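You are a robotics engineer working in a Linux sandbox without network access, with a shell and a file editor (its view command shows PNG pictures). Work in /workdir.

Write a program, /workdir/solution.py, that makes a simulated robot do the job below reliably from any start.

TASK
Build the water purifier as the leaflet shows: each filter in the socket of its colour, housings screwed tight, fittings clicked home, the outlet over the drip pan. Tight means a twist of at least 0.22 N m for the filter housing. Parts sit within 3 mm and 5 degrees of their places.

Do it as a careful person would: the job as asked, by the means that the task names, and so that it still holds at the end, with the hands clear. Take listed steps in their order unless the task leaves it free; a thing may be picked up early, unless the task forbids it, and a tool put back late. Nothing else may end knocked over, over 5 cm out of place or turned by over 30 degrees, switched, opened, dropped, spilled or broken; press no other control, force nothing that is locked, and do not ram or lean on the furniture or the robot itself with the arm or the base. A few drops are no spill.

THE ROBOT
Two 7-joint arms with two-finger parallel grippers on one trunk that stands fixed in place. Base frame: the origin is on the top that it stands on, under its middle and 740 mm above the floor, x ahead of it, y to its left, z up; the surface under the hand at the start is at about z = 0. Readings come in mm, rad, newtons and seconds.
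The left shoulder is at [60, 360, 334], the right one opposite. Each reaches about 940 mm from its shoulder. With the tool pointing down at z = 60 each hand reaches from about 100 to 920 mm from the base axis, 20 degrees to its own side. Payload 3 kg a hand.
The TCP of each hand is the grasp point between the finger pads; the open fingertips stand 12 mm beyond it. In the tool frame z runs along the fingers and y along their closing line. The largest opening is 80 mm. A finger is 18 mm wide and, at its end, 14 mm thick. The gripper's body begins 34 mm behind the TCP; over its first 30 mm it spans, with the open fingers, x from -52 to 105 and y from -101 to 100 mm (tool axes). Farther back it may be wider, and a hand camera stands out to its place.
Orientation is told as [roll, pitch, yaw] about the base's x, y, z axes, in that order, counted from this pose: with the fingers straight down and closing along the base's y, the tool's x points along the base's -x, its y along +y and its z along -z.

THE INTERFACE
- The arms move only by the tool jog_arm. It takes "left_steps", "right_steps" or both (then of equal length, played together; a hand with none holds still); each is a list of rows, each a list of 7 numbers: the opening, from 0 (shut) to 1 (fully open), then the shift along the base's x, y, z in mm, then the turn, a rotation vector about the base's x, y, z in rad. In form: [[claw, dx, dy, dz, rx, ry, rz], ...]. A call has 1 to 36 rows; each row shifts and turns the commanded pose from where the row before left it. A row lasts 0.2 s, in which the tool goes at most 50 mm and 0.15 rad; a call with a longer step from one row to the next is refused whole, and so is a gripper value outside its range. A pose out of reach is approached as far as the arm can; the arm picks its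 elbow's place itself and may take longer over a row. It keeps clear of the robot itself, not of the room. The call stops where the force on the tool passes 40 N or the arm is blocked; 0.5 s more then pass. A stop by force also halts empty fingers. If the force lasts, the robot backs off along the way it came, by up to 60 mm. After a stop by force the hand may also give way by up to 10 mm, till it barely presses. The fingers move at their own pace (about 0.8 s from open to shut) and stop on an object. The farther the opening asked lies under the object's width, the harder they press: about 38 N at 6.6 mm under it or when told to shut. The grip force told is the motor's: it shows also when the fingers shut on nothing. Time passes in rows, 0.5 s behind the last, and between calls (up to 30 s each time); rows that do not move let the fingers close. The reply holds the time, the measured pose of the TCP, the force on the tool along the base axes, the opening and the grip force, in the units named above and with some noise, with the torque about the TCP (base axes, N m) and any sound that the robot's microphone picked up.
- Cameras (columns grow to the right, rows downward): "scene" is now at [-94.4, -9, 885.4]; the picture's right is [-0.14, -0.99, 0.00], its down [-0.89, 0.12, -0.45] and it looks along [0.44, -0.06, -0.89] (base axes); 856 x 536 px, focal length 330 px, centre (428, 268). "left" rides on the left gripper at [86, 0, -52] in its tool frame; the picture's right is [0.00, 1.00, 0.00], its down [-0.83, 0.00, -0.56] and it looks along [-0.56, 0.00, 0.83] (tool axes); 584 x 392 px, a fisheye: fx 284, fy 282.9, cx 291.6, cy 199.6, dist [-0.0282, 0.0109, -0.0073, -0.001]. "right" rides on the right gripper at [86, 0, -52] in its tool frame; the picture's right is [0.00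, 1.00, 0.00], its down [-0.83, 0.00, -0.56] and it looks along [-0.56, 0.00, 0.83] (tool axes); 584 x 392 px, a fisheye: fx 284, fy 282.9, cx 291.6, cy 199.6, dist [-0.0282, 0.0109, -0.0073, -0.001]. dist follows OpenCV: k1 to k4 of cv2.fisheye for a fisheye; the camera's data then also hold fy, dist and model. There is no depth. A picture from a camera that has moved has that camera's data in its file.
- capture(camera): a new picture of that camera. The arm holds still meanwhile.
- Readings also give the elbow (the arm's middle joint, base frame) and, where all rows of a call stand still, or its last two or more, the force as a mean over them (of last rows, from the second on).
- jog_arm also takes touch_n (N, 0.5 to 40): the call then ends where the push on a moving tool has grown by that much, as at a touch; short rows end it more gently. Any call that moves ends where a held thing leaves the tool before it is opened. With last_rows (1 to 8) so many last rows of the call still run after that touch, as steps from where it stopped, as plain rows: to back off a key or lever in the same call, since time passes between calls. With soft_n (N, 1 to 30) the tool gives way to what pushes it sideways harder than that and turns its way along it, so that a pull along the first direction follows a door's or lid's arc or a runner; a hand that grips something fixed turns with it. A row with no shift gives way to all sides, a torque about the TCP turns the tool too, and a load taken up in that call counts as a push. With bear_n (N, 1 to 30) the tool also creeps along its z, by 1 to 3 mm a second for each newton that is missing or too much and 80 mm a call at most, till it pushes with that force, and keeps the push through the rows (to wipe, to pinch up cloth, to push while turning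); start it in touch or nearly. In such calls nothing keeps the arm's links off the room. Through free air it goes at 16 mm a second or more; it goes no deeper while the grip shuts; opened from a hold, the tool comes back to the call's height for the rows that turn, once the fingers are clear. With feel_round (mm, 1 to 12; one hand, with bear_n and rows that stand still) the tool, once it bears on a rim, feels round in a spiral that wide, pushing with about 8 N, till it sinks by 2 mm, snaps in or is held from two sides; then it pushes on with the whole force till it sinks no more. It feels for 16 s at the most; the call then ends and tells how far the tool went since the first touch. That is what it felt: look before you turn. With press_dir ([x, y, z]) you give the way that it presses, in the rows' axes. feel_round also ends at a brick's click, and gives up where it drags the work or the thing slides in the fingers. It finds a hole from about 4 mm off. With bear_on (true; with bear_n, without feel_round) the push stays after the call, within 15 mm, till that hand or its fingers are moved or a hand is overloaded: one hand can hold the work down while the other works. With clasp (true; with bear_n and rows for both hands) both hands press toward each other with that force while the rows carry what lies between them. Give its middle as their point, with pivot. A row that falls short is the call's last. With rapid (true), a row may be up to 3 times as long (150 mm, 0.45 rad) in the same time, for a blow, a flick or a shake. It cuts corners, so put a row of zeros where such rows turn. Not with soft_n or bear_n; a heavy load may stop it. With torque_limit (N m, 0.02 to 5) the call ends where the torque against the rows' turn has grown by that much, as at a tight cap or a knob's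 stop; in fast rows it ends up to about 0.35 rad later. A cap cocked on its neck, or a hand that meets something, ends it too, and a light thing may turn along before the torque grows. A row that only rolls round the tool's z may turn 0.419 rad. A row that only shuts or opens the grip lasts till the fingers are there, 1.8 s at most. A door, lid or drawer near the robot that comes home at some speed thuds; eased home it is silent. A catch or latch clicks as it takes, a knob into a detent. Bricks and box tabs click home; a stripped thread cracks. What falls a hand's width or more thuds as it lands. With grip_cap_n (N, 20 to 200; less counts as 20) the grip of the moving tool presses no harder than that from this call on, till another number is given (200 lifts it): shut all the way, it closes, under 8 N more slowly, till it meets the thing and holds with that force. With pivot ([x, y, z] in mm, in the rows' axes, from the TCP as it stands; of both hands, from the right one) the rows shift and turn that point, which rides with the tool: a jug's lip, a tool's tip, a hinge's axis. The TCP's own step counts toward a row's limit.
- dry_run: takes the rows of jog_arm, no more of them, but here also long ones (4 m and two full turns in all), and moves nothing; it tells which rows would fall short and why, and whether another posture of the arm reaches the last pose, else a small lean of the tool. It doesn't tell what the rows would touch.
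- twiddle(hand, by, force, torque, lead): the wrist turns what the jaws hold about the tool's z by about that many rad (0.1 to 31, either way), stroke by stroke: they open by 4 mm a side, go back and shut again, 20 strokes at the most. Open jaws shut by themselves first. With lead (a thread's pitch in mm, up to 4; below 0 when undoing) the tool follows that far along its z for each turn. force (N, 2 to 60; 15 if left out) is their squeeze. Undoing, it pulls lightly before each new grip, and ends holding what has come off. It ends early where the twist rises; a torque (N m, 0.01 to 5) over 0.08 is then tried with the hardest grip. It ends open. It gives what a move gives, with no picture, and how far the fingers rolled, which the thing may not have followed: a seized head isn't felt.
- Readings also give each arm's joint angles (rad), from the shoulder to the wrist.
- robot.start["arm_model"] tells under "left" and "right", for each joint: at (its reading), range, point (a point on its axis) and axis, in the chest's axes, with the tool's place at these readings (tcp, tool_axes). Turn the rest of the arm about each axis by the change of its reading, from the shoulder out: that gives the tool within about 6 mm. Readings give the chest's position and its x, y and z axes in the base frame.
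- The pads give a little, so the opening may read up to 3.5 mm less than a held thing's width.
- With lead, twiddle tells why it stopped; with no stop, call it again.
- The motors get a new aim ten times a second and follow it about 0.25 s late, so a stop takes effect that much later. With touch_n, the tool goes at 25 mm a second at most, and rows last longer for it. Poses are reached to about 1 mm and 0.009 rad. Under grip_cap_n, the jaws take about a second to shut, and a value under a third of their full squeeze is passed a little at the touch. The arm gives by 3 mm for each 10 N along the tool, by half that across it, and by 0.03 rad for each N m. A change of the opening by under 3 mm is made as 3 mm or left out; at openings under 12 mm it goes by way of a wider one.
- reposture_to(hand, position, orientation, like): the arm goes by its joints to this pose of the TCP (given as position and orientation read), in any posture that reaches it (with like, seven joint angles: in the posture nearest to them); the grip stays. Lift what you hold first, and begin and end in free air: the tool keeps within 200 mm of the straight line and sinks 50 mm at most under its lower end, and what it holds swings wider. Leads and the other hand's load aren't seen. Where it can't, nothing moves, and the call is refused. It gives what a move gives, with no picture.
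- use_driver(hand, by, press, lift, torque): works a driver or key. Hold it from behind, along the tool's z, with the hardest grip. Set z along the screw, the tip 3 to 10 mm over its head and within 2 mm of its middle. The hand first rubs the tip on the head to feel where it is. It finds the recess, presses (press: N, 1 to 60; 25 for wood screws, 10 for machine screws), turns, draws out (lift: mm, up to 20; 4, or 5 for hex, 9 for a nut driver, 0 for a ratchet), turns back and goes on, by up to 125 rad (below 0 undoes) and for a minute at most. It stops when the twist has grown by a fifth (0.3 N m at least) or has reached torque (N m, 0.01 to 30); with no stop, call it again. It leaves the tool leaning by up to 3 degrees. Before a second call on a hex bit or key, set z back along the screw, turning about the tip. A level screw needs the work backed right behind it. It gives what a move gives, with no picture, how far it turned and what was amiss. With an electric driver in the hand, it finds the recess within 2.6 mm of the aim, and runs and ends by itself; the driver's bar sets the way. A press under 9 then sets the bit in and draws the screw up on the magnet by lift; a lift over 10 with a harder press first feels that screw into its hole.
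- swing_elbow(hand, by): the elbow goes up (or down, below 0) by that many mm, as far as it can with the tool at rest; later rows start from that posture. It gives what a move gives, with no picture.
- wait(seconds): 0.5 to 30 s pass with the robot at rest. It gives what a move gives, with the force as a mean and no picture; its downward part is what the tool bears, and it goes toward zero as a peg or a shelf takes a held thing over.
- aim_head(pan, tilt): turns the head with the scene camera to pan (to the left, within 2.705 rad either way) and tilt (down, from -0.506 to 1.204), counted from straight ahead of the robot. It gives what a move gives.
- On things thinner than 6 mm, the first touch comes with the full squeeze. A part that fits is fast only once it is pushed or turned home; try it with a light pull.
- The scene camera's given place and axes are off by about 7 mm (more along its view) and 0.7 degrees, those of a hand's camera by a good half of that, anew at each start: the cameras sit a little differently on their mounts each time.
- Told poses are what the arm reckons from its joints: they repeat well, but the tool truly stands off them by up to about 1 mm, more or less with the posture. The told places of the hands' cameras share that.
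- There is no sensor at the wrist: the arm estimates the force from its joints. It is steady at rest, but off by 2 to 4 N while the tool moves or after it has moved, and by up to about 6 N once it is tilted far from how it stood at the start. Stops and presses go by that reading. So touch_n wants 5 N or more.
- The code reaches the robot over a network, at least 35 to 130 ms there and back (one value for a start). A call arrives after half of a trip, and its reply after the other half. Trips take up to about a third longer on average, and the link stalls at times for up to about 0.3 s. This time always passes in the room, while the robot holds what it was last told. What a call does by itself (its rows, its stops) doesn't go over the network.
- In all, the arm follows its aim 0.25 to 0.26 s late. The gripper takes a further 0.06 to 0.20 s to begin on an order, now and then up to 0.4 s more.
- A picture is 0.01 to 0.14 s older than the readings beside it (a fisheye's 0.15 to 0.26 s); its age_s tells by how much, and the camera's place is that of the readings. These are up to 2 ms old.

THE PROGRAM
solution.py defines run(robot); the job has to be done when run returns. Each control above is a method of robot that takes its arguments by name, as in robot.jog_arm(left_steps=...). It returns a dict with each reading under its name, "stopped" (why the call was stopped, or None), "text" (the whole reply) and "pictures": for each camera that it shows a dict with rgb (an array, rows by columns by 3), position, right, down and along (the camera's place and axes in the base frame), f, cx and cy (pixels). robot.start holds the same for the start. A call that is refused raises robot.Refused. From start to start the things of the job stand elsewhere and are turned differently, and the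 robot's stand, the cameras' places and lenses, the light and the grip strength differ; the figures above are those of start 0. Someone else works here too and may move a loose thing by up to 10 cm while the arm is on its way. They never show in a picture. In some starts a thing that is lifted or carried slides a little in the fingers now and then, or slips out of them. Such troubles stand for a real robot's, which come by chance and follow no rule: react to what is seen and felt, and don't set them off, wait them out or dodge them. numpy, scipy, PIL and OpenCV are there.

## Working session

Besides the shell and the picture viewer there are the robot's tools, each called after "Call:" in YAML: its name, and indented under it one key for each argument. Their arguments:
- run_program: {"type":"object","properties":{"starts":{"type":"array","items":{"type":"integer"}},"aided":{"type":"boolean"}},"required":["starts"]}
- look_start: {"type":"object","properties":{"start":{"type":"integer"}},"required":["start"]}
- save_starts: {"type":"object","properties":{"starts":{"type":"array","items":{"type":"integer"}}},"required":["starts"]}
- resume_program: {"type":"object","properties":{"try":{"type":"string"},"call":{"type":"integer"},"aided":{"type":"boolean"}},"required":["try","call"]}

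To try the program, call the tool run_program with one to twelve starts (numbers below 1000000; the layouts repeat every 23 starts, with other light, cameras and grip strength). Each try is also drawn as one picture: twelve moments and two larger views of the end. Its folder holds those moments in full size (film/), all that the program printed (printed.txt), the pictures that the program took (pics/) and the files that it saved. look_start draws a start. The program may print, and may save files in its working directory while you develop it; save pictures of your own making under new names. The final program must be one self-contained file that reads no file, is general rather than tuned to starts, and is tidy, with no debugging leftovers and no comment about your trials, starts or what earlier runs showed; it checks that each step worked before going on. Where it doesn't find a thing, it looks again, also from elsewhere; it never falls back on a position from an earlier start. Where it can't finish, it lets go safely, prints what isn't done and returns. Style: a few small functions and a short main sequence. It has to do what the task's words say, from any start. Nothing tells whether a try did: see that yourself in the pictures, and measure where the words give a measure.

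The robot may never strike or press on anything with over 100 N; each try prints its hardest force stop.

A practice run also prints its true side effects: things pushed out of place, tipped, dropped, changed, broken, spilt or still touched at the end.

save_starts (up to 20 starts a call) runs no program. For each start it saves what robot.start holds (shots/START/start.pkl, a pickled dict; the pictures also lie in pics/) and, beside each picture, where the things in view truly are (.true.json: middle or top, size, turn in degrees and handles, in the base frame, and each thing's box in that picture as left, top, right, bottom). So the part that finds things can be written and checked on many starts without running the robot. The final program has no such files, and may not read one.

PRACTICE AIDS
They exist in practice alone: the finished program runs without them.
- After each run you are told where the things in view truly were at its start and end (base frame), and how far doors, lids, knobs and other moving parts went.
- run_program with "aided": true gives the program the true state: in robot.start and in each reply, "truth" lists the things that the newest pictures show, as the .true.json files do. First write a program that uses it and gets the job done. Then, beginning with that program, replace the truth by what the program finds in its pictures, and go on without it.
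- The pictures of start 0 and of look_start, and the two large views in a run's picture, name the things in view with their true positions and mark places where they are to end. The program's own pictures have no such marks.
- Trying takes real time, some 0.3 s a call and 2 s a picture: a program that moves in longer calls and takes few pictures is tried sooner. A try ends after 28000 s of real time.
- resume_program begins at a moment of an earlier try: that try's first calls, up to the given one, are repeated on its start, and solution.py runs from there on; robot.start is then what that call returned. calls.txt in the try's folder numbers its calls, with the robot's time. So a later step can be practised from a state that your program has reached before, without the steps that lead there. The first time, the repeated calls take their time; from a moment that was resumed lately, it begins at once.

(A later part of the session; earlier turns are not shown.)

```bash
cd /workdir && cat src/00_head.py src/05_dev.py src/10_geom.py src/20_arm.py src/30_kit.py
```

```text
import contextlib
import itertools
import re

import cv2
import numpy as np
from numpy.linalg import inv, norm
from scipy.spatial.distance import cdist
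from scipy.spatial.transform import Rotation


class Trouble(Exception):
    """A step did not go as planned."""


class Blocked(Trouble):
    """No hand can get at a part, or bring it on."""

    def __init__(self, why, part):
        super().__init__(why)
        self.part = part
import pickle
COUNT = [0]; TAG = []
import os
def log(*a, **k): print(*a, **k, flush=True, **({'file': open('log.txt', 'a')} if '/runs/' in os.getcwd() else {}))
def dump(cell, name, reply, balls):
    COUNT[0] += 1
    pickle.dump(dict(name=name, reply=reply, balls=balls, reading=cell.reading, tag=TAG[:], base=cell.base.pose, parts=[(p.pose, p.seat) for p in cell.parts],
        loads={a.side: (cell.parts.index(a.load), a.held, a.hold) for a in cell.arms if a.load}, cams={n: (c.mount, c.woods) for n, c in cell.cameras.items()}), open(f'p{COUNT[0]:03d}.pkl', 'wb'))
OFFERS = []
def p6(T): return np.r_[T[:3, 3], np.degrees(rotvec(T))]
def save(cell, name='state.pkl'):
    pickle.dump(dict(middle=cell.middle, base=cell.base.pose, leaflet=cell.leaflet.pose, parts=[(p.pose, p.seat) for p in cell.parts],
                     cams={n: (c.mount, c.woods) for n, c in cell.cameras.items()}), open(name, 'wb'))
def load(cell, name):
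    s = pickle.load(open(name, 'rb')); cell.middle = s['middle']; cell.base.pose = s['base']; cell.bounds.append(walls(cell.middle))
    cell.leaflet.pose = s['leaflet']; cell.parts = [Thing(k.shape, p, 3, k) for k, (p, _) in zip(KIT, s['parts'])]
    for p, (_, seat) in zip(cell.parts, s['parts']): p.seat = seat
    for n, (m, w) in s['cams'].items(): cell.cameras[n].mount, cell.cameras[n].woods = m, w
TRUTH = []
def off(cell, part):
    """estimate minus truth, where the truth is told"""
    T = [t for t in TRUTH if norm(t['centre'] - part.middle) < 30]
    return 'err ' + str((part.middle - min(T, key=lambda t: norm(t['centre'] - part.middle))['centre']).round(1)) if T else ''
_dump = dump
def dump(cell, name, reply, balls):
    _dump(cell, name, reply, balls); TRUTH[:] = reply.get('truth') or []
def say(arm, tag, ref=None):
    r = arm.cell.reading; lines = [l for l in r['text'].split('\n') if not l.startswith(('left', 'right', 'time', 'chest', 'head ', 'stopped'))]
    log('   ', tag, 't%.0f' % r['time'], p6(inv(ref) @ arm.tool @ arm.held) if ref is not None else '', 'F', arm.read('force'), 'M', arm.read('moment'), 'gap', arm.read('finger_gap'), r['stopped'], lines)
def truth_at(cell, seat, reach=25):
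    for t in TRUTH:
        c = apply(inv(cell.base.pose @ seat), np.array([t['centre']], float))[0]
        if norm(c[:2]) < reach and 'base' not in t['name']: log('    truth', t['name'], c, 'yaw', t['yaw'], 'tilt', t['tilt'], t['foot_top_z'])
def note(cell, name, arguments):
    r = cell.reading; lines = [l for l in r['text'].split('\n') if l.startswith('heard')]
    if lines or r['stopped'] and 'as much as was asked' not in r['stopped']: log('    *', name, 't%.0f' % r['time'], (r['stopped'] or '')[:150], lines)
def base_off(cell, near):
    T = [t for t in TRUTH if 'base' in t['name']]
    return 'true ' + str((np.array(T[0]['centre'][:2]) - cell.base.pose[:2, 3]).round(1)) + ' %.1f' % ((T[0]['yaw'] - np.degrees(rotvec(cell.base.pose)[2]) + 90) % 180 - 90) if T else ''
# ---------------------------------------------------------------- frames

def rot(axis, angle):
    """Rotation matrices about x, y or z (0, 1, 2), for one angle or an array of them."""
    angle = np.asarray(angle, float)
    R = np.zeros(angle.shape + (3, 3))
    j, k = (axis + 1) % 3, (axis + 2) % 3
    R[..., axis, axis] = 1
    R[..., j, j] = R[..., k, k] = np.cos(angle)
    R[..., k, j], R[..., j, k] = np.sin(angle), -np.sin(angle)
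    return R


def frame(p=(0, 0, 0), R=np.eye(3)):
    p, R = np.asarray(p, float), np.asarray(R, float)
    T = np.zeros(np.broadcast_shapes(p.shape[:-1], R.shape[:-2]) + (4, 4))
    T[..., :3, :3], T[..., :3, 3], T[..., 3, 3] = R, p, 1
    return T


def shift(x=0., y=0., z=0.):
    return frame((x, y, z))


def turn(axis, angle):
    return frame(R=rot(axis, angle))


def nudge(v):
    """The frame of a shift and a rotation vector, six numbers."""
    return frame(v[:3], cv2.Rodrigues(np.array(v[3:6], float))[0])


def rotvec(R):
    return Rotation.from_matrix(R[..., :3, :3]).as_rotvec()


def apply(T, points):
    return points @ np.swapaxes(T[..., :3, :3], -1, -2) + T[..., None, :3, 3]


def unit(v):
    return v / (norm(v, axis=-1, keepdims=True) + 1e-12)


# ---------------------------------------------------------------- shapes

class Solid:
    """A box or a turned body: its distance field, and samples of its edges.

    An edge sample is a row of point, tangent, the normals of the two faces, and a flag for a sharp crease."""

    def __init__(self, colour, at, half, bore, edges, profile=None):
        self.colour, self.at, self.half, self.bore, self.profile = colour, at, np.array(half, float), bore, profile
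        self.inverse = inv(at)
        self.edges = np.hstack([apply(at, edges[:, :3])]
                               + [edges[:, k:k + 3] @ at[:3, :3].T for k in (3, 6, 9)] + [edges[:, 12:]])

    def distance(self, points):
        p = apply(self.inverse, points)
        d = np.abs(p) - self.half
        if self.profile is not None:
            r = np.hypot(p[..., 0], p[..., 1])
            outer = r - np.interp(p[..., 2], self.profile[:, 1], self.profile[:, 0])
            d = np.stack([np.maximum(outer, self.bore - r) if self.bore else outer, d[..., 2]], -1)
        return norm(np.maximum(d, 0), axis=-1) + np.minimum(d.max(-1), 0)


def line_samples(a, b, n1, n2, sharp, step):
    count = max(1, round(norm(b - a) / step))
    points = a + np.outer((np.arange(count) + .5) / count, b - a)
    return np.hstack([points, np.tile([*unit(b - a), *n1, *n2, sharp], (count, 1))])


def box(colour, low, high, at=np.eye(4), step=2.):
    half, axes, edges = np.subtract(high, low) / 2, np.eye(3), []
    for i, s, t in itertools.product(range(3), (-1, 1), (-1, 1)):
        n1, n2 = s * axes[i - 1], t * axes[i - 2]
        middle, along = (n1 + n2) * half, axes[i] * half
        edges.append(line_samples(middle - along, middle + along, n1, n2, 1, step))
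    return Solid(colour, at @ frame(np.add(low, high) / 2), half, 0, np.vstack(edges))


def lathe(colour, profile, at=np.eye(4), bore=0., step=2.):
    """A body turned about z from its outline: (radius, z) pairs from bottom to top."""
    profile = np.array(profile, float)
    middle = (profile[0, 1] + profile[-1, 1]) / 2
    profile[:, 1] -= middle
    loop = np.array([(r, 0, z) for r, z in [(bore, profile[0, 1]), *profile, (bore, profile[-1, 1])]])
    normals = np.cross([0, 1, 0], unit(np.roll(loop, -1, 0) - loop))
    facets = max(24, 2 * round(np.pi * profile[:, 0].max() / step))
    half_facet, edges = rot(2, np.pi / facets), []
    for i, (corner, n, before) in enumerate(zip(loop, normals, np.roll(normals, 1, 0))):
        if corner[0] > 0:
            edges.append([[*corner, 0, 1, 0, *before, *n, before @ n < .5]])
            if 0 < i < len(profile) and abs(n[2]) < .9:
                edges.append(line_samples(corner, loop[i + 1], half_facet @ n, n @ half_facet, 0, step))
    edges = np.vstack(edges)
    round_about = [np.hstack([(edges[:, :12].reshape(-1, 4, 3) @ R.T).reshape(-1, 12), edges[:, 12:]])
                   for R in rot(2, np.arange(facets) * 2 * np.pi / facets)]
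    radius = profile[:, 0].max()
    half = (radius, radius, profile[-1, 1])
    return Solid(colour, at @ shift(z=middle), half, bore, np.vstack(round_about), profile)


def rod(colour, a, b, radius):
    along = np.subtract(b, a)
    R = Rotation.align_vectors([along], [[0, 0, 1]])[0].as_matrix()
    return lathe(colour, [(radius, 0), (radius, norm(along))], frame(a, R))


def distance(shape, pose, points):
    """From the points to the nearest solid of a shape (a list of solids) that stands at pose."""
    local = apply(inv(pose), points)
    return np.min([solid.distance(local) for solid in shape], axis=0)



# ---------------------------------------------------------------- the arms' build

LIMITS = np.array([[-2.862, -1.727, -2.862, .105, -2.862, -.575, -3.647],
                   [2.862, 1.727, 2.862, 3.036, 2.862, 3.124, 2.076]])
SHOULDER, UPPER_ARM, FOREARM, HAND = np.array([(60, -360, 334), (82.5, 0, 316), (-82.5, 0, 384), (-88, 0, 207)])
MIRROR = {'right': np.eye(4), 'left': np.diag([1., -1, 1, 1])}
DOWN = np.diag([-1., 1, -1, 1])
EASY = np.array([0, 0, 0, 2., 0, 1.1, 0])
PARKED = np.array([0, -.9, 0, 2.1, 0, 1.3, 0])
LINK_BALLS = [np.array(balls, float) for balls in (
    [(0, 0, -160, 66), (0, 0, -90, 66), (0, 62, 0, 68), (0, -62, 0, 68)],
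    [(0, 0, 70, 68), (0, 0, 150, 64)],
    [(0, 0, 215, 62), (45, 0, 275, 66), (82.5, 52, 316, 62), (82.5, -52, 316, 62)],
    [(-50, 0, 50, 66), (-82.5, 0, 105, 60)],
    [(0, 0, -230, 58), (0, 35, -175, 50), (0, 75, -125, 38), (0, 88, -70, 40), (0, 80, 0, 54), (0, 30, 0, 54)],
    [(0, 0, 0, 52), (-45, 0, 0, 52), (-88, 0, -38, 48), (-88, 0, 20, 48), (-88, 0, 70, 48)])]


def link_frames(side, q):
    """The frames of the six links and of the tool, for one posture or a stack of them."""
    R = list(itertools.accumulate((rot(2 - i % 2, q[..., i]) for i in range(7)), np.matmul))
    elbow = SHOULDER + R[2] @ UPPER_ARM
    wrist = elbow + R[3] @ FOREARM
    origins = [SHOULDER, SHOULDER, SHOULDER, elbow, wrist, wrist, wrist + R[5] @ HAND]
    frames = [MIRROR[side] @ frame(p, axes) for p, axes in zip(origins, R)]
    return frames[:6], frames[6] @ MIRROR[side]


def postures(side, tools, steps=48):
    """All postures for a stack of tool poses, found by stepping the last joint, and the pose that each is for."""
    tools = MIRROR[side] @ tools @ MIRROR[side]
    index = np.repeat(np.arange(len(tools)), steps)
    q7 = np.tile(np.linspace(*LIMITS[:, 6], steps), len(tools))
    R6 = tools[index, :3, :3] @ rot(2, -q7)
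    v = np.einsum('nji,nj->ni', R6, SHOULDER - tools[index, :3, 3]) + HAND
    a, b = norm(UPPER_ARM), norm(FOREARM)
    with np.errstate(invalid='ignore'):
        q4 = np.arccos(((v ** 2).sum(1) - a * a - b * b) / (2 * a * b))
        q4 += np.arctan2(UPPER_ARM[0], UPPER_ARM[2]) - np.arctan2(FOREARM[0], FOREARM[2])
        u = -FOREARM - rot(1, -q4) @ UPPER_ARM
        spread = np.arccos(u[:, 2] / np.hypot(v[:, 0], v[:, 2]))
    found = []
    for bend in (spread, -spread):
        q6 = (np.arctan2(-v[:, 0], v[:, 2]) + bend + 1.8) % (2 * np.pi) - 1.8
        k = np.flatnonzero((q6 > LIMITS[0, 5]) & (q6 < LIMITS[1, 5]))
        w = np.einsum('nij,nj->ni', rot(1, q6[k]), v[k])
        q5 = np.angle(u[k, 0] * (w[:, 0] - 1j * w[:, 1]))
        R = R6[k] @ rot(1, -q6[k]) @ rot(2, -q5) @ rot(1, -q4[k])
        for s in (1, -1):
            q1, q3 = np.arctan2(s * R[:, 1, 2], s * R[:, 0, 2]), np.arctan2(s * R[:, 2, 1], -s * R[:, 2, 0])
            found.append(np.c_[q1, s * np.arccos(R[:, 2, 2].clip(-1, 1)), q3, q4[k], q5, q6[k], q7[k], index[k]])
    found = np.vstack(found)
    found = found[leeway(found[:, :7]) > .08]
    return found[:, :7], found[:, 7].astype(int)


def leeway(q):
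    return np.minimum(q - LIMITS[0], LIMITS[1] - q).min(-1)


def strain(q):
    """How awkward postures are: far from the easy one, near a joint's end or nearly stretched out."""
    return ((q - EASY) ** 2 @ [.1, .1, .25, .05, .15, .1, .05] + 30 * np.maximum(0, .35 - leeway(q)) ** 2
            + 20 * np.maximum(0, .9 - q[..., 3]) ** 2)


def hand_balls(opening):
    """Balls (x, y, z, radius) that fill the hand, in the tool frame."""
    grid, y = itertools.product, opening / 2
    fingers = [(x, side * (y + out), z, r) for side in (-1, 1) for xs, outs, z, r in (
        ((-7, 7), (2, 12), 10, 2), ((0,), (7,), 0, 9), ((0,), (10,), -14, 12), ((0,), (13,), -28, 13))
        for x, out in grid(xs, outs)]
    body = [*grid((-10, 10), np.linspace(-91, 91, 13), [-44], [10]), *grid([0], np.linspace(-80, 80, 7), [-62], [23]),
            *grid([0], np.linspace(-76, 76, 5), [-86], [28]), (0, 0, -122, 46), *grid([0], (-62, 62), [-128], [30])]
    plug = [*grid([-48], (-13, 13), (-49, -77), [4]), (-36, 0, -63, 18)]
    camera = [(x, s, z, 3) for (x, z), s in grid(((102, -62), (92, -49), (78, -59), (88, -73)), (-10, 10))]
    return np.array(fingers + body + plug + camera + [(90, 0, -61, 14), (64, 0, -74, 12), (42, 0, -80, 12)], float)


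def carry(T, balls):
    centres = apply(T, balls[..., :3])
    return np.concatenate([centres, np.broadcast_to(balls[..., 3:], centres.shape[:-1] + (1,))], -1)


def arm_balls(side, q, in_hand):
    """The balls of the links, from the shoulder out, and of the hand with its load."""
    links, tool = link_frames(side, q)
    return [carry(T, balls) for T, balls in zip(links, LINK_BALLS)] + [carry(tool, in_hand)]


def ball_gap(a, b):
    a, b = a[..., None, :], b[..., None, :, :]
    return (norm(a[..., :3] - b[..., :3], axis=-1) - a[..., 3] - b[..., 3]).min((-1, -2))


def follow(side, q, tools):
    """The postures nearest to q that reach the tool poses, and whether they do."""
    goal = MIRROR[side] @ tools @ MIRROR[side]
    for _ in range(8):
        links, tool = link_frames('right', q)
        axes = np.stack([T[..., :3, 2 - i % 2] for i, T in enumerate(links + [tool])], -2)
        levers = np.stack([(tool - T)[..., :3, 3] for T in links + [tool]], -2)
        J = np.concatenate([np.cross(axes, levers) / 300, axes], -1)
        miss = np.concatenate([(goal - tool)[..., :3, 3] / 300, rotvec(goal @ inv(tool))], -1)
        yielding = J * np.clip(np.minimum(q - LIMITS[0], LIMITS[1] - q) / .4, .02, 1)[..., None] ** 2
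        step = yielding @ np.linalg.solve(np.swapaxes(J, -1, -2) @ yielding + 1e-5 * np.eye(6), miss[..., None])
        q = q + step[..., 0] / np.maximum(1, 2 * np.abs(step).max(-2))
    return q, (norm(miss, axis=-1) < 1e-3) & (leeway(q) > .05)


# ---------------------------------------------------------------- the kit

WOOD, WHITE, DARK, BLUE, GREEN, BEIGE, CLEAR, STEEL = range(8)
TOP = 40
RIM = 62
SOCKETS = {'sediment': (-135, BEIGE), 'carbon': (-45, DARK), 'membrane': (45, BLUE), 'mineral': (135, GREEN)}
SEATS = [shift(x, 52, TOP) for x, _ in SOCKETS.values()]
JUMPER_SEATS = [shift(x, -8, TOP) for x in (-90, 0, 90)]
GAUGE_SEAT, KNOB_SEAT, OUTLET_SEAT, PAN_SEAT = (shift(x, y, TOP) for x, y in
                                                ((-140, -58), (-60, -58), (45, -58), (125, -61)))
HALF_TURN = turn(2, [0, np.pi])
ALL_ROUND = turn(2, np.arange(24) * np.pi / 12)
QUARTER = np.pi / 2


def base_shape():
    pegs = [seat @ shift(x) for seat in JUMPER_SEATS for x in (-20, 20)] + [GAUGE_SEAT, KNOB_SEAT, OUTLET_SEAT]
    tray = [((36.3, -31.1, 0), (39.1, 31.1, 5)), ((14, 28.3, 0), (36.3, 31.1, 5)), ((-36.3, 28.3, 0), (-14, 31.1, 5))]
    return ([box(WHITE, (-189.4, -99.4, 2), (189.4, 99.4, TOP - 2), step=8)]
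            + [lathe(colour, [(23.1, 0), (23.1, RIM - TOP)], seat, 18.5) for seat, (_, colour) in zip(SEATS, SOCKETS.values())]
            + [lathe(STEEL, [(4.5, 0), (4.5, 8.5)], peg) for peg in pegs]
            + [box(WHITE, low, high, PAN_SEAT @ T, 4) for low, high in tray for T in HALF_TURN])


def tip_depth(tilt):
    """How far the fingers' lowest corner lies under the TCP of a tilted hand."""
    return 12 * np.cos(tilt) + 9 * abs(np.sin(tilt))


def grasp(spin, tilt, height, back=0.):
    """A tool pose in a part's frame; with a positive tilt the hand leans so that its camera rises."""
    return turn(2, spin) @ shift(back * np.sign(tilt), 0, height) @ turn(1, tilt) @ DOWN


def low_grasps(spin, tips, tilts):
    """Grasps from above whose fingertips stay at the given height."""
    return [grasp(spin, t, tips + tip_depth(t)) for t in np.radians(tilts)]


def side_grasps(spin, height, axis_height, tilts):
    """Grasps of a part that may lie on its side, drawn back so that the fingertips then clear the table."""
    return [grasp(spin, t, height, max(0, 2 + tip_depth(QUARTER - abs(t)) - axis_height)) for t in np.radians(tilts)]


def lying(height, slope=0.):
    return shift(z=height) @ turn(0, QUARTER + slope)


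def lying_grasps(x, z, tilts):
    """Grasps from above of a lying jumper, with the fingers closing along its sockets."""
    return [inv(lying(9.5, .03)) @ T @ G for T in shift(x, -z) @ HALF_TURN for G in low_grasps(0, 2.5, tilts)]


class Kind:
    """A sort of part: its shape, its turns that look alike, its grasps by their width in the jaws, its ways to rest,
    the squeeze in N that it takes, and the blur in mm with which a picture shows its foot in the hand."""

    def __init__(self, name, shape, alike, grips, rests=(), leans=(0,), squeeze=200, blur=2.5):
        self.name, self.shape, self.alike, self.rests, self.leans = name, shape, alike, [np.eye(4), *rests], turn(0, leans)
        self.squeeze, self.blur = squeeze, blur
        grips = [(width, G, hand_balls(min(80, width + PLAY))) for width, grasps in grips.items() for G in grasps]
        self.widths, self.grasps = map(np.array, zip(*(
            (width, G) for width, G, hand in grips if (distance(shape, inv(G), hand[:, :3]) > hand[:, 3] + 1).all())))
        points = np.vstack([solid.edges[:, :3] for solid in shape])
        self.middle = (points.min(0) + points.max(0)) / 2
        points = points[np.unique(np.round(points / 14), axis=0, return_index=True)[1]]
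        self.balls = np.c_[points, np.full(len(points), 3.)]


def outlet_shape():
    bends = [(0, 26), (0, 111.5), (4.2, 121.8), (14.5, 126), (68, 126), (73, 124), (75, 119), (75, 109)]
    return ([lathe(WHITE, [(20.1, 0), (21.1, 1), (21.1, 12), (20.1, 13)]), lathe(WHITE, [(11, 13), (11, 23), (8, 26)])]
            + [rod(STEEL, (x, 0, z), (u, 0, w), 3.7) for (x, z), (u, w) in zip(bends, bends[1:])])


PLAY = 15
TILTS = (0, -12, 15, -22, 30, -29, 42, 52)
BASE = base_shape()
LEAFLET = [box(WHITE, (-210, 0, 4), (210, 3, 301), turn(0, -.52), 8), box(WHITE, (-205, 15, 0), (205, 150, 21), step=40)]
GASKET = Kind('gasket', [lathe(DARK, [(27.5, 0), (28.5, 1), (28.5, 7), (27.5, 8)], bore=24)], ALL_ROUND,
              {4.8: [shift(y=y) @ G for y in (-25.3, 25.3) for G in low_grasps(0, 3.5, [0]) + low_grasps(0, 2.2, TILTS[1:])]},
              squeeze=20, blur=2)
FILTERS = [Kind(name + ' filter', [lathe(WHITE, [(18, 0), (18, 15)]), lathe(colour, [(17, 15), (17, 94.3), (15.3, 96)])],
                ALL_ROUND, {34: side_grasps(0, 82, 17, (0, -20, 20, -40, 40, -60, 60, -90, 75, 90))}, [lying(18, .01)])
           for name, (_, colour) in SOCKETS.items()]
HOUSING = Kind('housing', [lathe(CLEAR, [(26.6, 0), (26.6, 80)]), lathe(WHITE, [(28.7, 80), (28.7, 98.5), (26.2, 101)])], ALL_ROUND,
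               {57: side_grasps(0, 90, 28, (0, -20, 20, -30, -40, -50, -60, -75, -90, -110, 45, 60, 75, 90, 110, 130)),
                53: side_grasps(0, 50, 27, (-70, -90, -110, 70, 90, 110)) + side_grasps(0, 18, 27, (-90, -115, 90, 115))},
               [lying(26.6, -.025)], blur=6)
JUMPER = Kind('jumper', [lathe(WHITE, [(9.5, 0), (9.5, 11.2), (8.5, 11.5), (8.5, 26.3), (5.3, 30)], shift(x), step=1.7)
                         for x in (-20, 20)] + [rod(BLUE, (-11, 0, 20.4), (11, 0, 20.4), 5)], HALF_TURN,
              {57: [grasp(QUARTER, t, 19) for t in np.radians((0, -12, 12, -24))]
               + side_grasps(QUARTER, 21.5, 9.5, (-40, -45, -55, -70, -90, -112, 55, 60, 75, 90, 112, 130)),
               30: lying_grasps(20, 15, (0, -22, 22, 45)) + lying_grasps(-20, 15, (0, -22, 22, 45)), 10: lying_grasps(0, 20.4, [0])},
              [lying(9.5, .03)], leans=(0, -.22, .22), squeeze=20, blur=1.2)
KNOB = Kind('knob', [lathe(BLUE, [(16, 0), (16, 17.5), (13.5, 20)])], ALL_ROUND, {32: low_grasps(0, 5, TILTS)}, blur=2)
GAUGE = Kind('gauge', [lathe(WOOD, [(11, 0), (11, 14)]), lathe(WOOD, [(20, 14), (20, 25)]), lathe(WHITE, [(19.7, 25), (19.7, 26)])],
             ALL_ROUND, {40: low_grasps(0, 10, TILTS) + [G @ shift(z=-6) for G in low_grasps(0, 12, (-35, 55))]})
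PAN = Kind('drip pan', [box(STEEL, (-35.5, -27.5, 0), (35.5, 27.5, 2.8))]
           + [box(STEEL, low, (35.5, 27.5, 18), T) for low in ((-35.5, 24.7, 0), (32.7, -27.5, 0)) for T in HALF_TURN],
           HALF_TURN, {71: low_grasps(QUARTER, 7, TILTS), 55: low_grasps(0, 7, TILTS)}, blur=2)
GRID = Kind('drip grid', [box(BLUE, (-31, 20, 0), (31, 23, 20), T) for T in HALF_TURN]
            + [box(BLUE, (x - 1.7, -20, 16), (x + 1.7, 20, 20)) for x in np.linspace(-29.3, 29.3, 8)],
            HALF_TURN, {62: low_grasps(QUARTER, 14, TILTS[:5]), 46: low_grasps(0, 14, TILTS[:5])}, blur=1.2)
OUTLET = Kind('outlet', outlet_shape(), HALF_TURN[:1],
              {9: [T @ G for T in HALF_TURN for z in (55, 95) for G in side_grasps(QUARTER, z, 21.7 - z / 8, (-42, -55, -70, -90, 55, 70, 90))]
               + [grasp(spin, t, 123) for spin in (0, np.pi) for t in np.radians((0, -20, 20))]},
              [T @ lying(21.7, .125) @ T for T in HALF_TURN])
KIT = [GASKET] * 4 + FILTERS + [HOUSING] * 4 + [JUMPER] * 3 + [KNOB, GAUGE, PAN, GRID, OUTLET]
PLAINEST_FIRST = FILTERS + [GRID, KNOB, HOUSING, JUMPER, OUTLET, GAUGE, PAN, GASKET]
```

```bash
cd /workdir && cat src/35_view.py src/40_plan.py src/50_robot.py
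```

```text
# ---------------------------------------------------------------- pictures

EYE = frame((86, 0, -52), rot(1, -.5991) @ rot(2, QUARTER))
WOOD_RGB = np.array([90, 61, 39.])


def sample(image, uv, how=cv2.INTER_LINEAR):
    return cv2.remap(image, uv.astype(np.float32), None, how)


def ramp(value, low, high):
    return np.clip((value - low) / (high - low), 0, 1)


def likeness(rgb):
    """How much pixels look like each of the kit's colours, from 0 to 1."""
    r, light, b = np.moveaxis(np.log(np.maximum(rgb, 0) + 6), -1, 0)
    red, blue = r - light - .04, b - light + .07
    plain = ramp(np.hypot(red, blue), .24, .08)
    pale = plain * ramp(light, 3.95, 4.3)
    beige = ramp(-blue - red, .02, .07) * ramp(np.abs(red - .03), .16, .08) * ramp(light, 4, 4.4)
    return np.stack([ramp(red, .06, .17) * ramp(light, 3.3, 3.7), pale * (.6 + .4 * ramp(light, 4.6, 4.85)),
                     np.maximum(plain * ramp(light, 4.3, 4), ramp(light, 4, 3.5) * ramp(red, -.2, -.1)),
                     ramp(blue - red, .1, .5), ramp(-red - blue, .2, .6) * ramp(red, 0, -.15), beige,
                     np.maximum(pale * (1 - .4 * ramp(light, 4.65, 4.9)), .5 * ramp(np.hypot(red, blue), .42, .3) * ramp(light, 3.7, 4)),
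                     ramp(np.hypot(red, blue), .3, .12)], -1)


class Camera:
    """What is learnt about a camera: how it sits on its mount and how it renders colour."""

    def __init__(self):
        self.mount, self.woods = np.eye(4), []

    def move(self, T):
        self.mount = self.mount @ T

    def gain(self, rgb):
        r, g, b = np.moveaxis(rgb, -1, 0)
        wood = rgb[(r > 1.25 * g) & (g > 1.15 * b) & (r > 35)]
        if len(self.woods) < 5 and len(wood) > 8000:
            self.woods.append(np.median(wood, 0))
        return WOOD_RGB / np.mean(self.woods or [WOOD_RGB], 0)


class View:
    """A picture with its lens, its place and the pixels that the robot itself hides."""

    def __init__(self, picture, camera, robot_balls):
        self.lens, self.camera = picture, camera
        rgb = picture['rgb'].astype(np.float32)
        self.rgb = (rgb * camera.gain(rgb)).astype(np.float32)
        axes = np.array([picture[k] for k in ('right', 'down', 'along')]).T
        self.told = frame(picture['position'], Rotation.from_matrix(axes).as_matrix())
        self.open = np.zeros(rgb.shape[:2], np.uint8)
        self.open[3:-3, 3:-3] = 1
        if 'dist' in picture:
            self.open &= cv2.circle(0 * self.open, (round(picture['cx']), round(picture['cy'])), 280, 1, -1)
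        rim = np.c_[np.cos(np.arange(16) * np.pi / 8), np.sin(np.arange(16) * np.pi / 8)]
        for ball in carry(inv(self.pose), robot_balls):
            centre, radius = ball[:3], 1.15 * ball[3] + 2
            if norm(centre) > max(45, radius) and centre[2] > -radius:
                across = np.linalg.svd(centre[None])[2][1:]
                outline = self.pixels(centre * np.sqrt(1 - (radius / norm(centre)) ** 2) + radius * rim @ across)
                cv2.fillPoly(self.open, [outline.clip(-5000, 5000).astype(np.int32)], 0)

    @property
    def pose(self):
        return self.told @ self.camera.mount

    def move(self, T):
        self.told = self.told @ T

    def pixels(self, p):
        """Where points in the camera's frame show."""
        lens = self.lens
        r = np.hypot(p[..., 0], p[..., 1]) + 1e-9
        t = np.arctan2(r, p[..., 2])
        bent = t * np.polyval([*lens['dist'][::-1], 1], np.minimum(t * t, 2)) if 'dist' in lens else np.tan(t.clip(0, 1.5))
        return p[..., :2] * (bent / r)[..., None] * (lens['f'], lens.get('fy', lens['f'])) + (lens['cx'], lens['cy'])

    def project(self, points):
        return self.pixels(apply(inv(self.pose), points))

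    def cover(self, things, rim=5):
        """The pixels that the things take up, and a rim round them."""
        mask = np.zeros_like(self.open)
        for thing in things:
            for solid in thing.shape:
                outline = self.project(apply(thing.pose, solid.edges[:, :3])).astype(np.int32)
                cv2.fillConvexPoly(mask, cv2.convexHull(outline), 1)
        return cv2.dilate(mask, np.ones((rim, rim), np.uint8))


def viewpoints(target, distance, slants):
    """Tool poses from which a hand's camera has the target in the clear part of its picture."""
    eye = shift(z=distance) @ turn(1, -.15) @ frame(R=[[0, 1, 0], [1, 0, 0], [0, 0, -1]])
    return (frame(target) @ ALL_ROUND[:, None] @ turn(1, slants) @ eye @ inv(EYE)).reshape(-1, 4, 4)


# ---------------------------------------------------------------- planning

HOVER = 90
SWEEP = np.array([650, 650, 450, 550, 280, 280, 130])


class Thing:
    """A shape at a pose; doubt is the gap, in mm, that an arm keeps from it at the least."""

    def __init__(self, shape, pose, doubt, kind=None):
        self.shape, self.pose, self.doubt, self.kind = shape, pose, doubt, kind
        self.seat, self.failed, self.seen = None, [], 0.

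    @property
    def middle(self):
        return self.pose[:3, 3] + (self.pose[:3, :3] @ self.kind.middle if self.kind else 0)


class Clutter:
    """Things and balls to keep clear of."""

    def __init__(self, things, balls=(), reach=4):
        blocks = [(thing.pose @ solid.at, solid.half, solid.profile is not None, solid.bore, 0, thing.doubt)
                  for thing in things for solid in thing.shape]
        blocks += [(frame(ball[:3]), np.zeros(3), False, 0, ball[3], 15) for ball in balls]
        poses, self.half, self.turned, self.bore, self.radius, self.doubt = map(np.array, zip(*blocks))
        self.inverse, self.centre = inv(poses)[:, :3], poses[:, :3, 3]
        self.reach = norm(self.half, axis=1) + self.radius + reach * self.doubt

    def room(self, balls):
        """The gap round each ball, counted in doubts, up to four."""
        flat = balls.reshape(-1, 4)
        i, j = np.nonzero(cdist(flat[:, :3], self.centre) - flat[:, 3:] < self.reach)
        p = np.einsum('nij,nj->ni', self.inverse[j], np.c_[flat[i, :3], np.ones(len(i))])
        turned = self.turned[j]
        p[turned, 0], p[turned, 1] = np.hypot(p[turned, 0], p[turned, 1]), 0
        d = np.abs(p) - self.half[j]
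        d[:, 0] = np.where(self.bore[j] > 0, np.maximum(d[:, 0], self.bore[j] - p[:, 0]), d[:, 0])
        gap = norm(np.maximum(d, 0), axis=1) + np.minimum(d.max(1), 0) - self.radius[j] - flat[i, 3]
        room = np.full(len(flat), 4.)
        np.minimum.at(room, i, gap / self.doubt[j])
        return room.reshape(balls.shape[:-1])


def arm_room(side, clutter, q, in_hand):
    """The least room that postures leave to the clutter and to the arm itself."""
    balls = arm_balls(side, q, in_hand)
    coarse = balls[6][..., ::2, :]
    shoulder = ball_gap(np.concatenate(balls[4:6] + [coarse], -2), np.concatenate(balls[:2], -2))
    forearm = ball_gap(coarse, np.concatenate(balls[2:4] + [balls[4][..., :3, :]], -2))
    return np.minimum(clutter.room(np.concatenate(balls[1:], -2)).min(-1), np.minimum(shoulder - 25, forearm) / 6)


def rate(side, clutter, tools, hands, hover=HOVER):
    """For each tool pose, the cost and the posture of the best way to come down on it; inf where there is none."""
    costs, best = np.full(len(tools), np.inf), np.zeros((len(tools), 7))
    hands = np.broadcast_to(hands, (len(tools), *hands.shape[-2:]))
    room = clutter.room(carry(tools, hands))
    k = np.flatnonzero(room.min(1) > 1)
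    for lift in (.2, .5, 1):
        room[k] = np.minimum(room[k], clutter.room(carry(shift(z=lift * hover) @ tools[k], hands[k])))
        k = k[room[k].min(1) > 1]
    q, index = postures(side, tools[k])
    index = k[index]
    order = np.lexsort((strain(q), index))
    rank = np.arange(len(order)) - np.searchsorted(index[order], index[order])
    order = order[np.isin(rank, (0, 2, 5, 9, 14, 20, 28))]
    if len(order):
        q, index = q[order], index[order]
        above, reached = follow(side, q, shift(z=hover) @ tools[index])
        links = np.minimum(arm_room(side, clutter, q, hands[index, ::9] - (0, 0, 0, 8)),
                           arm_room(side, clutter, above, hands[index]))
        cost = (np.maximum(strain(q), strain(above)) + 2 * ((above - q) ** 2).sum(1) + .3 * (4 - links) ** 2
                + .5 * (4 - np.sort(room[index], 1)[:, :12].mean(1)) ** 2)
        cost[~reached | (links < 1)] = np.inf
        order = np.argsort(-cost)
        costs[index[order]], best[index[order]] = cost[order], q[order]
    return costs, best


def route(side, clutter, start, goal, in_hand):
    """Postures that lead from start to goal with room to spare, found by growing a tree from either end."""
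    random = np.random.default_rng()
    for spare in (18, 8, 0):
        balls = in_hand + (0, 0, 0, spare)
        ends = arm_room(side, clutter, np.array([start, goal]), balls)

        def clear(a, b):
            q = np.linspace(a, b, int(norm((b - a) * SWEEP) / 14) + 2)
            away = norm((q[:, None] - [start, goal]) * SWEEP, axis=-1)
            wanted = np.minimum(2, (ends - .1 + np.maximum(0, away - 25) / 20).min(1))
            return all((arm_room(side, clutter, q[k::4], balls) > wanted[k::4]).all() for k in range(min(4, len(q))))

        if clear(start, goal):
            return [goal]
        trees = [[start]], [[goal]]
        for attempt in range(250):
            near = start + random.random() * (goal - start) + random.normal(0, .25 + attempt / 200, 7)
            via = np.clip(near + random.random() * .4 * (PARKED - near), LIMITS[0] + .1, LIMITS[1] - .1)
            links, tool = link_frames(side, via)
            if spare and (tool[0, 3] < 0 or links[3][2, 3] < 480) or arm_room(side, clutter, via, balls) < 2:
                continue
            joined = []
            for tree in trees:
                branch = min(tree, key=lambda path: norm((path[-1] - via) * SWEEP))
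                if clear(branch[-1], via):
                    tree.append(branch + [via])
                    joined.append(tree[-1])
            if len(joined) == 2:
                path, short = joined[0] + joined[1][-2::-1], [start]
                while len(path) > 1:
                    path = path[next((k for k in range(len(path) - 1, 1, -1) if clear(path[0], path[k])), 1):]
                    short.append(path[0])
                return short[1:]
    raise Trouble(f'no free way for the {side} arm')


# ---------------------------------------------------------------- the robot

class Arm:
    """One arm; load is the part in its fingers, held that part's pose in the tool frame, hold its arm and grasp."""

    def __init__(self, cell, side):
        self.cell, self.side = cell, side
        self.opening = min(80., self.gap)
        self.load = self.held = self.hold = None

    def read(self, name):
        return np.array(self.cell.reading[f'{self.side}_{name}'], float)

    @property
    def gap(self):
        return float(self.read('finger_gap'))

    @property
    def joints(self):
        return self.read('joint angles')

    @property
    def tool(self):
        return frame(self.read('position'), Rotation.from_euler('xyz', self.read('orientation')).as_matrix()) @ DOWN

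    def in_hand(self):
        hand = hand_balls(self.gap)
        return np.vstack([hand, carry(self.held, self.load.kind.balls)]) if self.load else hand

    def clutter(self, things=None, now=False):
        """The things to keep clear of, with the other arm where it is now or else where it parks."""
        other = next(arm for arm in self.cell.arms if arm is not self)
        balls = np.vstack(arm_balls(other.side, other.joints if now else PARKED, np.array([(0, 0, -65, 115.)])))
        return Clutter(self.cell.bounds + (self.cell.things() if things is None else things), balls)

    def play(self, rows, **options):
        """Plays rows of shift and turn; tells why they were stopped, if they were."""
        rows = [[self.opening / 80, *map(float, row)] for row in rows]
        return self.cell.call('jog_arm', **{self.side + '_steps': rows}, **options)['stopped']

    def way_to(self, goal):
        return np.r_[(goal - self.tool)[:3, 3], rotvec(goal @ inv(self.tool))]

    def jog(self, goal, step=20., **options):
        """Goes straight toward a tool pose close by; tells why it was stopped, if it was."""
        way = self.way_to(goal)
        count = min(36, int(max(norm(way[:3]) / step, norm(way[3:]) / .1)) + 1)
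        return self.play([way / count] * count, **options)

    def check_at(self, goal):
        if norm(self.way_to(goal) * (1, 1, 1, 60, 60, 60)) > 4:
            log('    missed by', self.way_to(goal))
            raise Trouble(f'the {self.side} hand did not get to its place')

    def go(self, goal, **options):
        """Goes straight to a tool pose close by, and makes sure that it got there."""
        if stopped := self.jog(goal, **options):
            raise Trouble(f'the {self.side} hand was hindered: {stopped}')
        self.check_at(goal)

    def grip(self, opening, **options):
        self.opening = float(opening)
        self.play([np.zeros(6)], **options)

    def press(self, force, rows=5, **options):
        self.play([np.zeros(6)] * rows, bear_n=force, press_dir=[0, 0, -1], **options)

    def swing(self, q, depth=0):
        """Goes straight by the joints to a posture, in pieces that the robot accepts; tells whether it took that one."""
        start = self.joints
        path = link_frames(self.side, np.linspace(start, q, 9))[1]
        sag = min(path[0, 2, 3], path[-1, 2, 3]) - path[:, 2, 3].min()
        bulge = norm(path[:, :3, 3] - np.linspace(path[0, :3, 3], path[-1, :3, 3], 9), axis=1).max()
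        if sag < 25 and bulge < 100:
            angles = Rotation.from_matrix((path[-1] @ DOWN)[:3, :3]).as_euler('xyz')
            with contextlib.suppress(self.cell.robot.Refused):
                if stopped := self.cell.call('reposture_to', hand=self.side, position=path[-1, :3, 3].tolist(),
                                             orientation=angles.tolist(), like=q.tolist())['stopped']:
                    raise Trouble(f'the {self.side} arm was hindered: {stopped}')
                if np.abs(self.joints - q).max() > .25: log('  posture', start, q, self.joints)
                return np.abs(self.joints - q).max() < .25
            log('refused', depth, start, q)
        if depth < 3:
            return self.swing((start + q) / 2, depth + 1) and self.swing(q, depth + 1)
        self.go(path[-1], touch_n=15)
        return True

    def travel(self, q):
        """Goes round the clutter to a posture, and plans anew where the arm takes another one on the way."""
        for _ in range(4):
            if np.abs(q - self.joints).max() < .01 or all(
                    map(self.swing, route(self.side, self.clutter(now=True), self.joints, q, self.in_hand()))):
                return
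        self.check_at(link_frames(self.side, q)[1])

    def reach(self, goal):
        """Goes through free air to a tool pose close by, keeping its posture."""
        for _ in range(3):
            q, reached = follow(self.side, self.joints, goal)
            if reached and self.swing(q):
                return
        self.go(goal, touch_n=15)


class Cell:
    """The robot and what is known of the things round it."""

    def __init__(self, robot):
        self.robot, self.reading, self.heard = robot, robot.start, ''
        self.arms = [Arm(self, side) for side in MIRROR]
        self.cameras = {name: Camera() for name in (*MIRROR, 'scene')}
        self.bounds = [Thing([box(WOOD, (-1500, -1500, -50), (1500, 1500, 0), step=5000)], np.eye(4), 1.5),
                       Thing([box(DARK, (-1500, -110, 800), (-50, 110, 1000), step=5000),
                              box(DARK, (-1500, -30, 0), (-60, 30, 1500), step=5000)], np.eye(4), 10),
                       *(Thing([lathe(WHITE, [(103, 0), (103, 200)])], shift(60, y), 2) for y in (-360, 360))]
        self.fixtures, self.parts = robot_fixtures(), [Thing(kind.shape, None, 3, kind) for kind in KIT]
        self.base, self.leaflet = Thing(BASE, None, 1.5), Thing(LEAFLET, None, 6)
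        self.active, self.middle = self.arms[0], None

    def call(self, name, **arguments):
        self.reading = getattr(self.robot, name)(**arguments)
        note(self, name, arguments)
        self.heard += ''.join(line for line in self.reading['text'].splitlines() if line.startswith('heard'))
        for arm in self.arms:
            if arm.load and arm.gap < max(1, arm.load.kind.widths[arm.hold[1]] - 6):
                part, arm.load, part.pose = arm.load, None, None
                raise Trouble(f'the {part.kind.name} slipped out of the fingers')
        return self.reading

    def look(self, name):
        self.call('wait', seconds=.5)
        balls = np.vstack([np.vstack(arm_balls(arm.side, arm.joints, hand_balls(arm.gap))) for arm in self.arms])
        reply = self.robot.capture(camera=name)
        dump(self, name, reply, balls)
        return View(reply['pictures'][name], self.cameras[name], balls)

    def use(self, arm, q):
        """Takes an arm to a posture, with the other one out of its way."""
        for other in self.arms:
            if other is not arm:
                other.travel(PARKED)
        self.active = arm
        arm.travel(q)

    def things(self, *but):
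        but += tuple(arm.load for arm in self.arms)
        things = [*self.fixtures, self.leaflet, self.base, *self.parts]
        return [thing for thing in things if thing.pose is not None and thing not in but]

    def loose(self, kind=None):
        return [part for part in self.parts if part.seat is None and kind in (None, part.kind)]

    def move_base(self, pose):
        self.base.pose = pose
        for part in self.parts:
            if part.seat is not None:
                part.pose = pose @ part.seat


def robot_fixtures():
    """The arms' feet and the post that bears the head."""
    foot = [lathe(WHITE, [(74, 0), (74, 60)]), lathe(WHITE, [(64, 60), (64, 150)]),
            box(WHITE, (-155, -95, 0), (-20, 95, 100), step=50)]
    post = [lathe(DARK, [(52, 0), (52, 45)]), box(DARK, (-40, -30, 45), (85, 30, 95), step=50),
            *(rod(DARK, (-.1 * z, 0, z), (-.1 * z - 15, 0, z + 150), 30) for z in range(0, 900, 150))]
    return [Thing(post, np.eye(4), 6), *(Thing(foot, shift(60, y), 5) for y in (-360, 360))]
```

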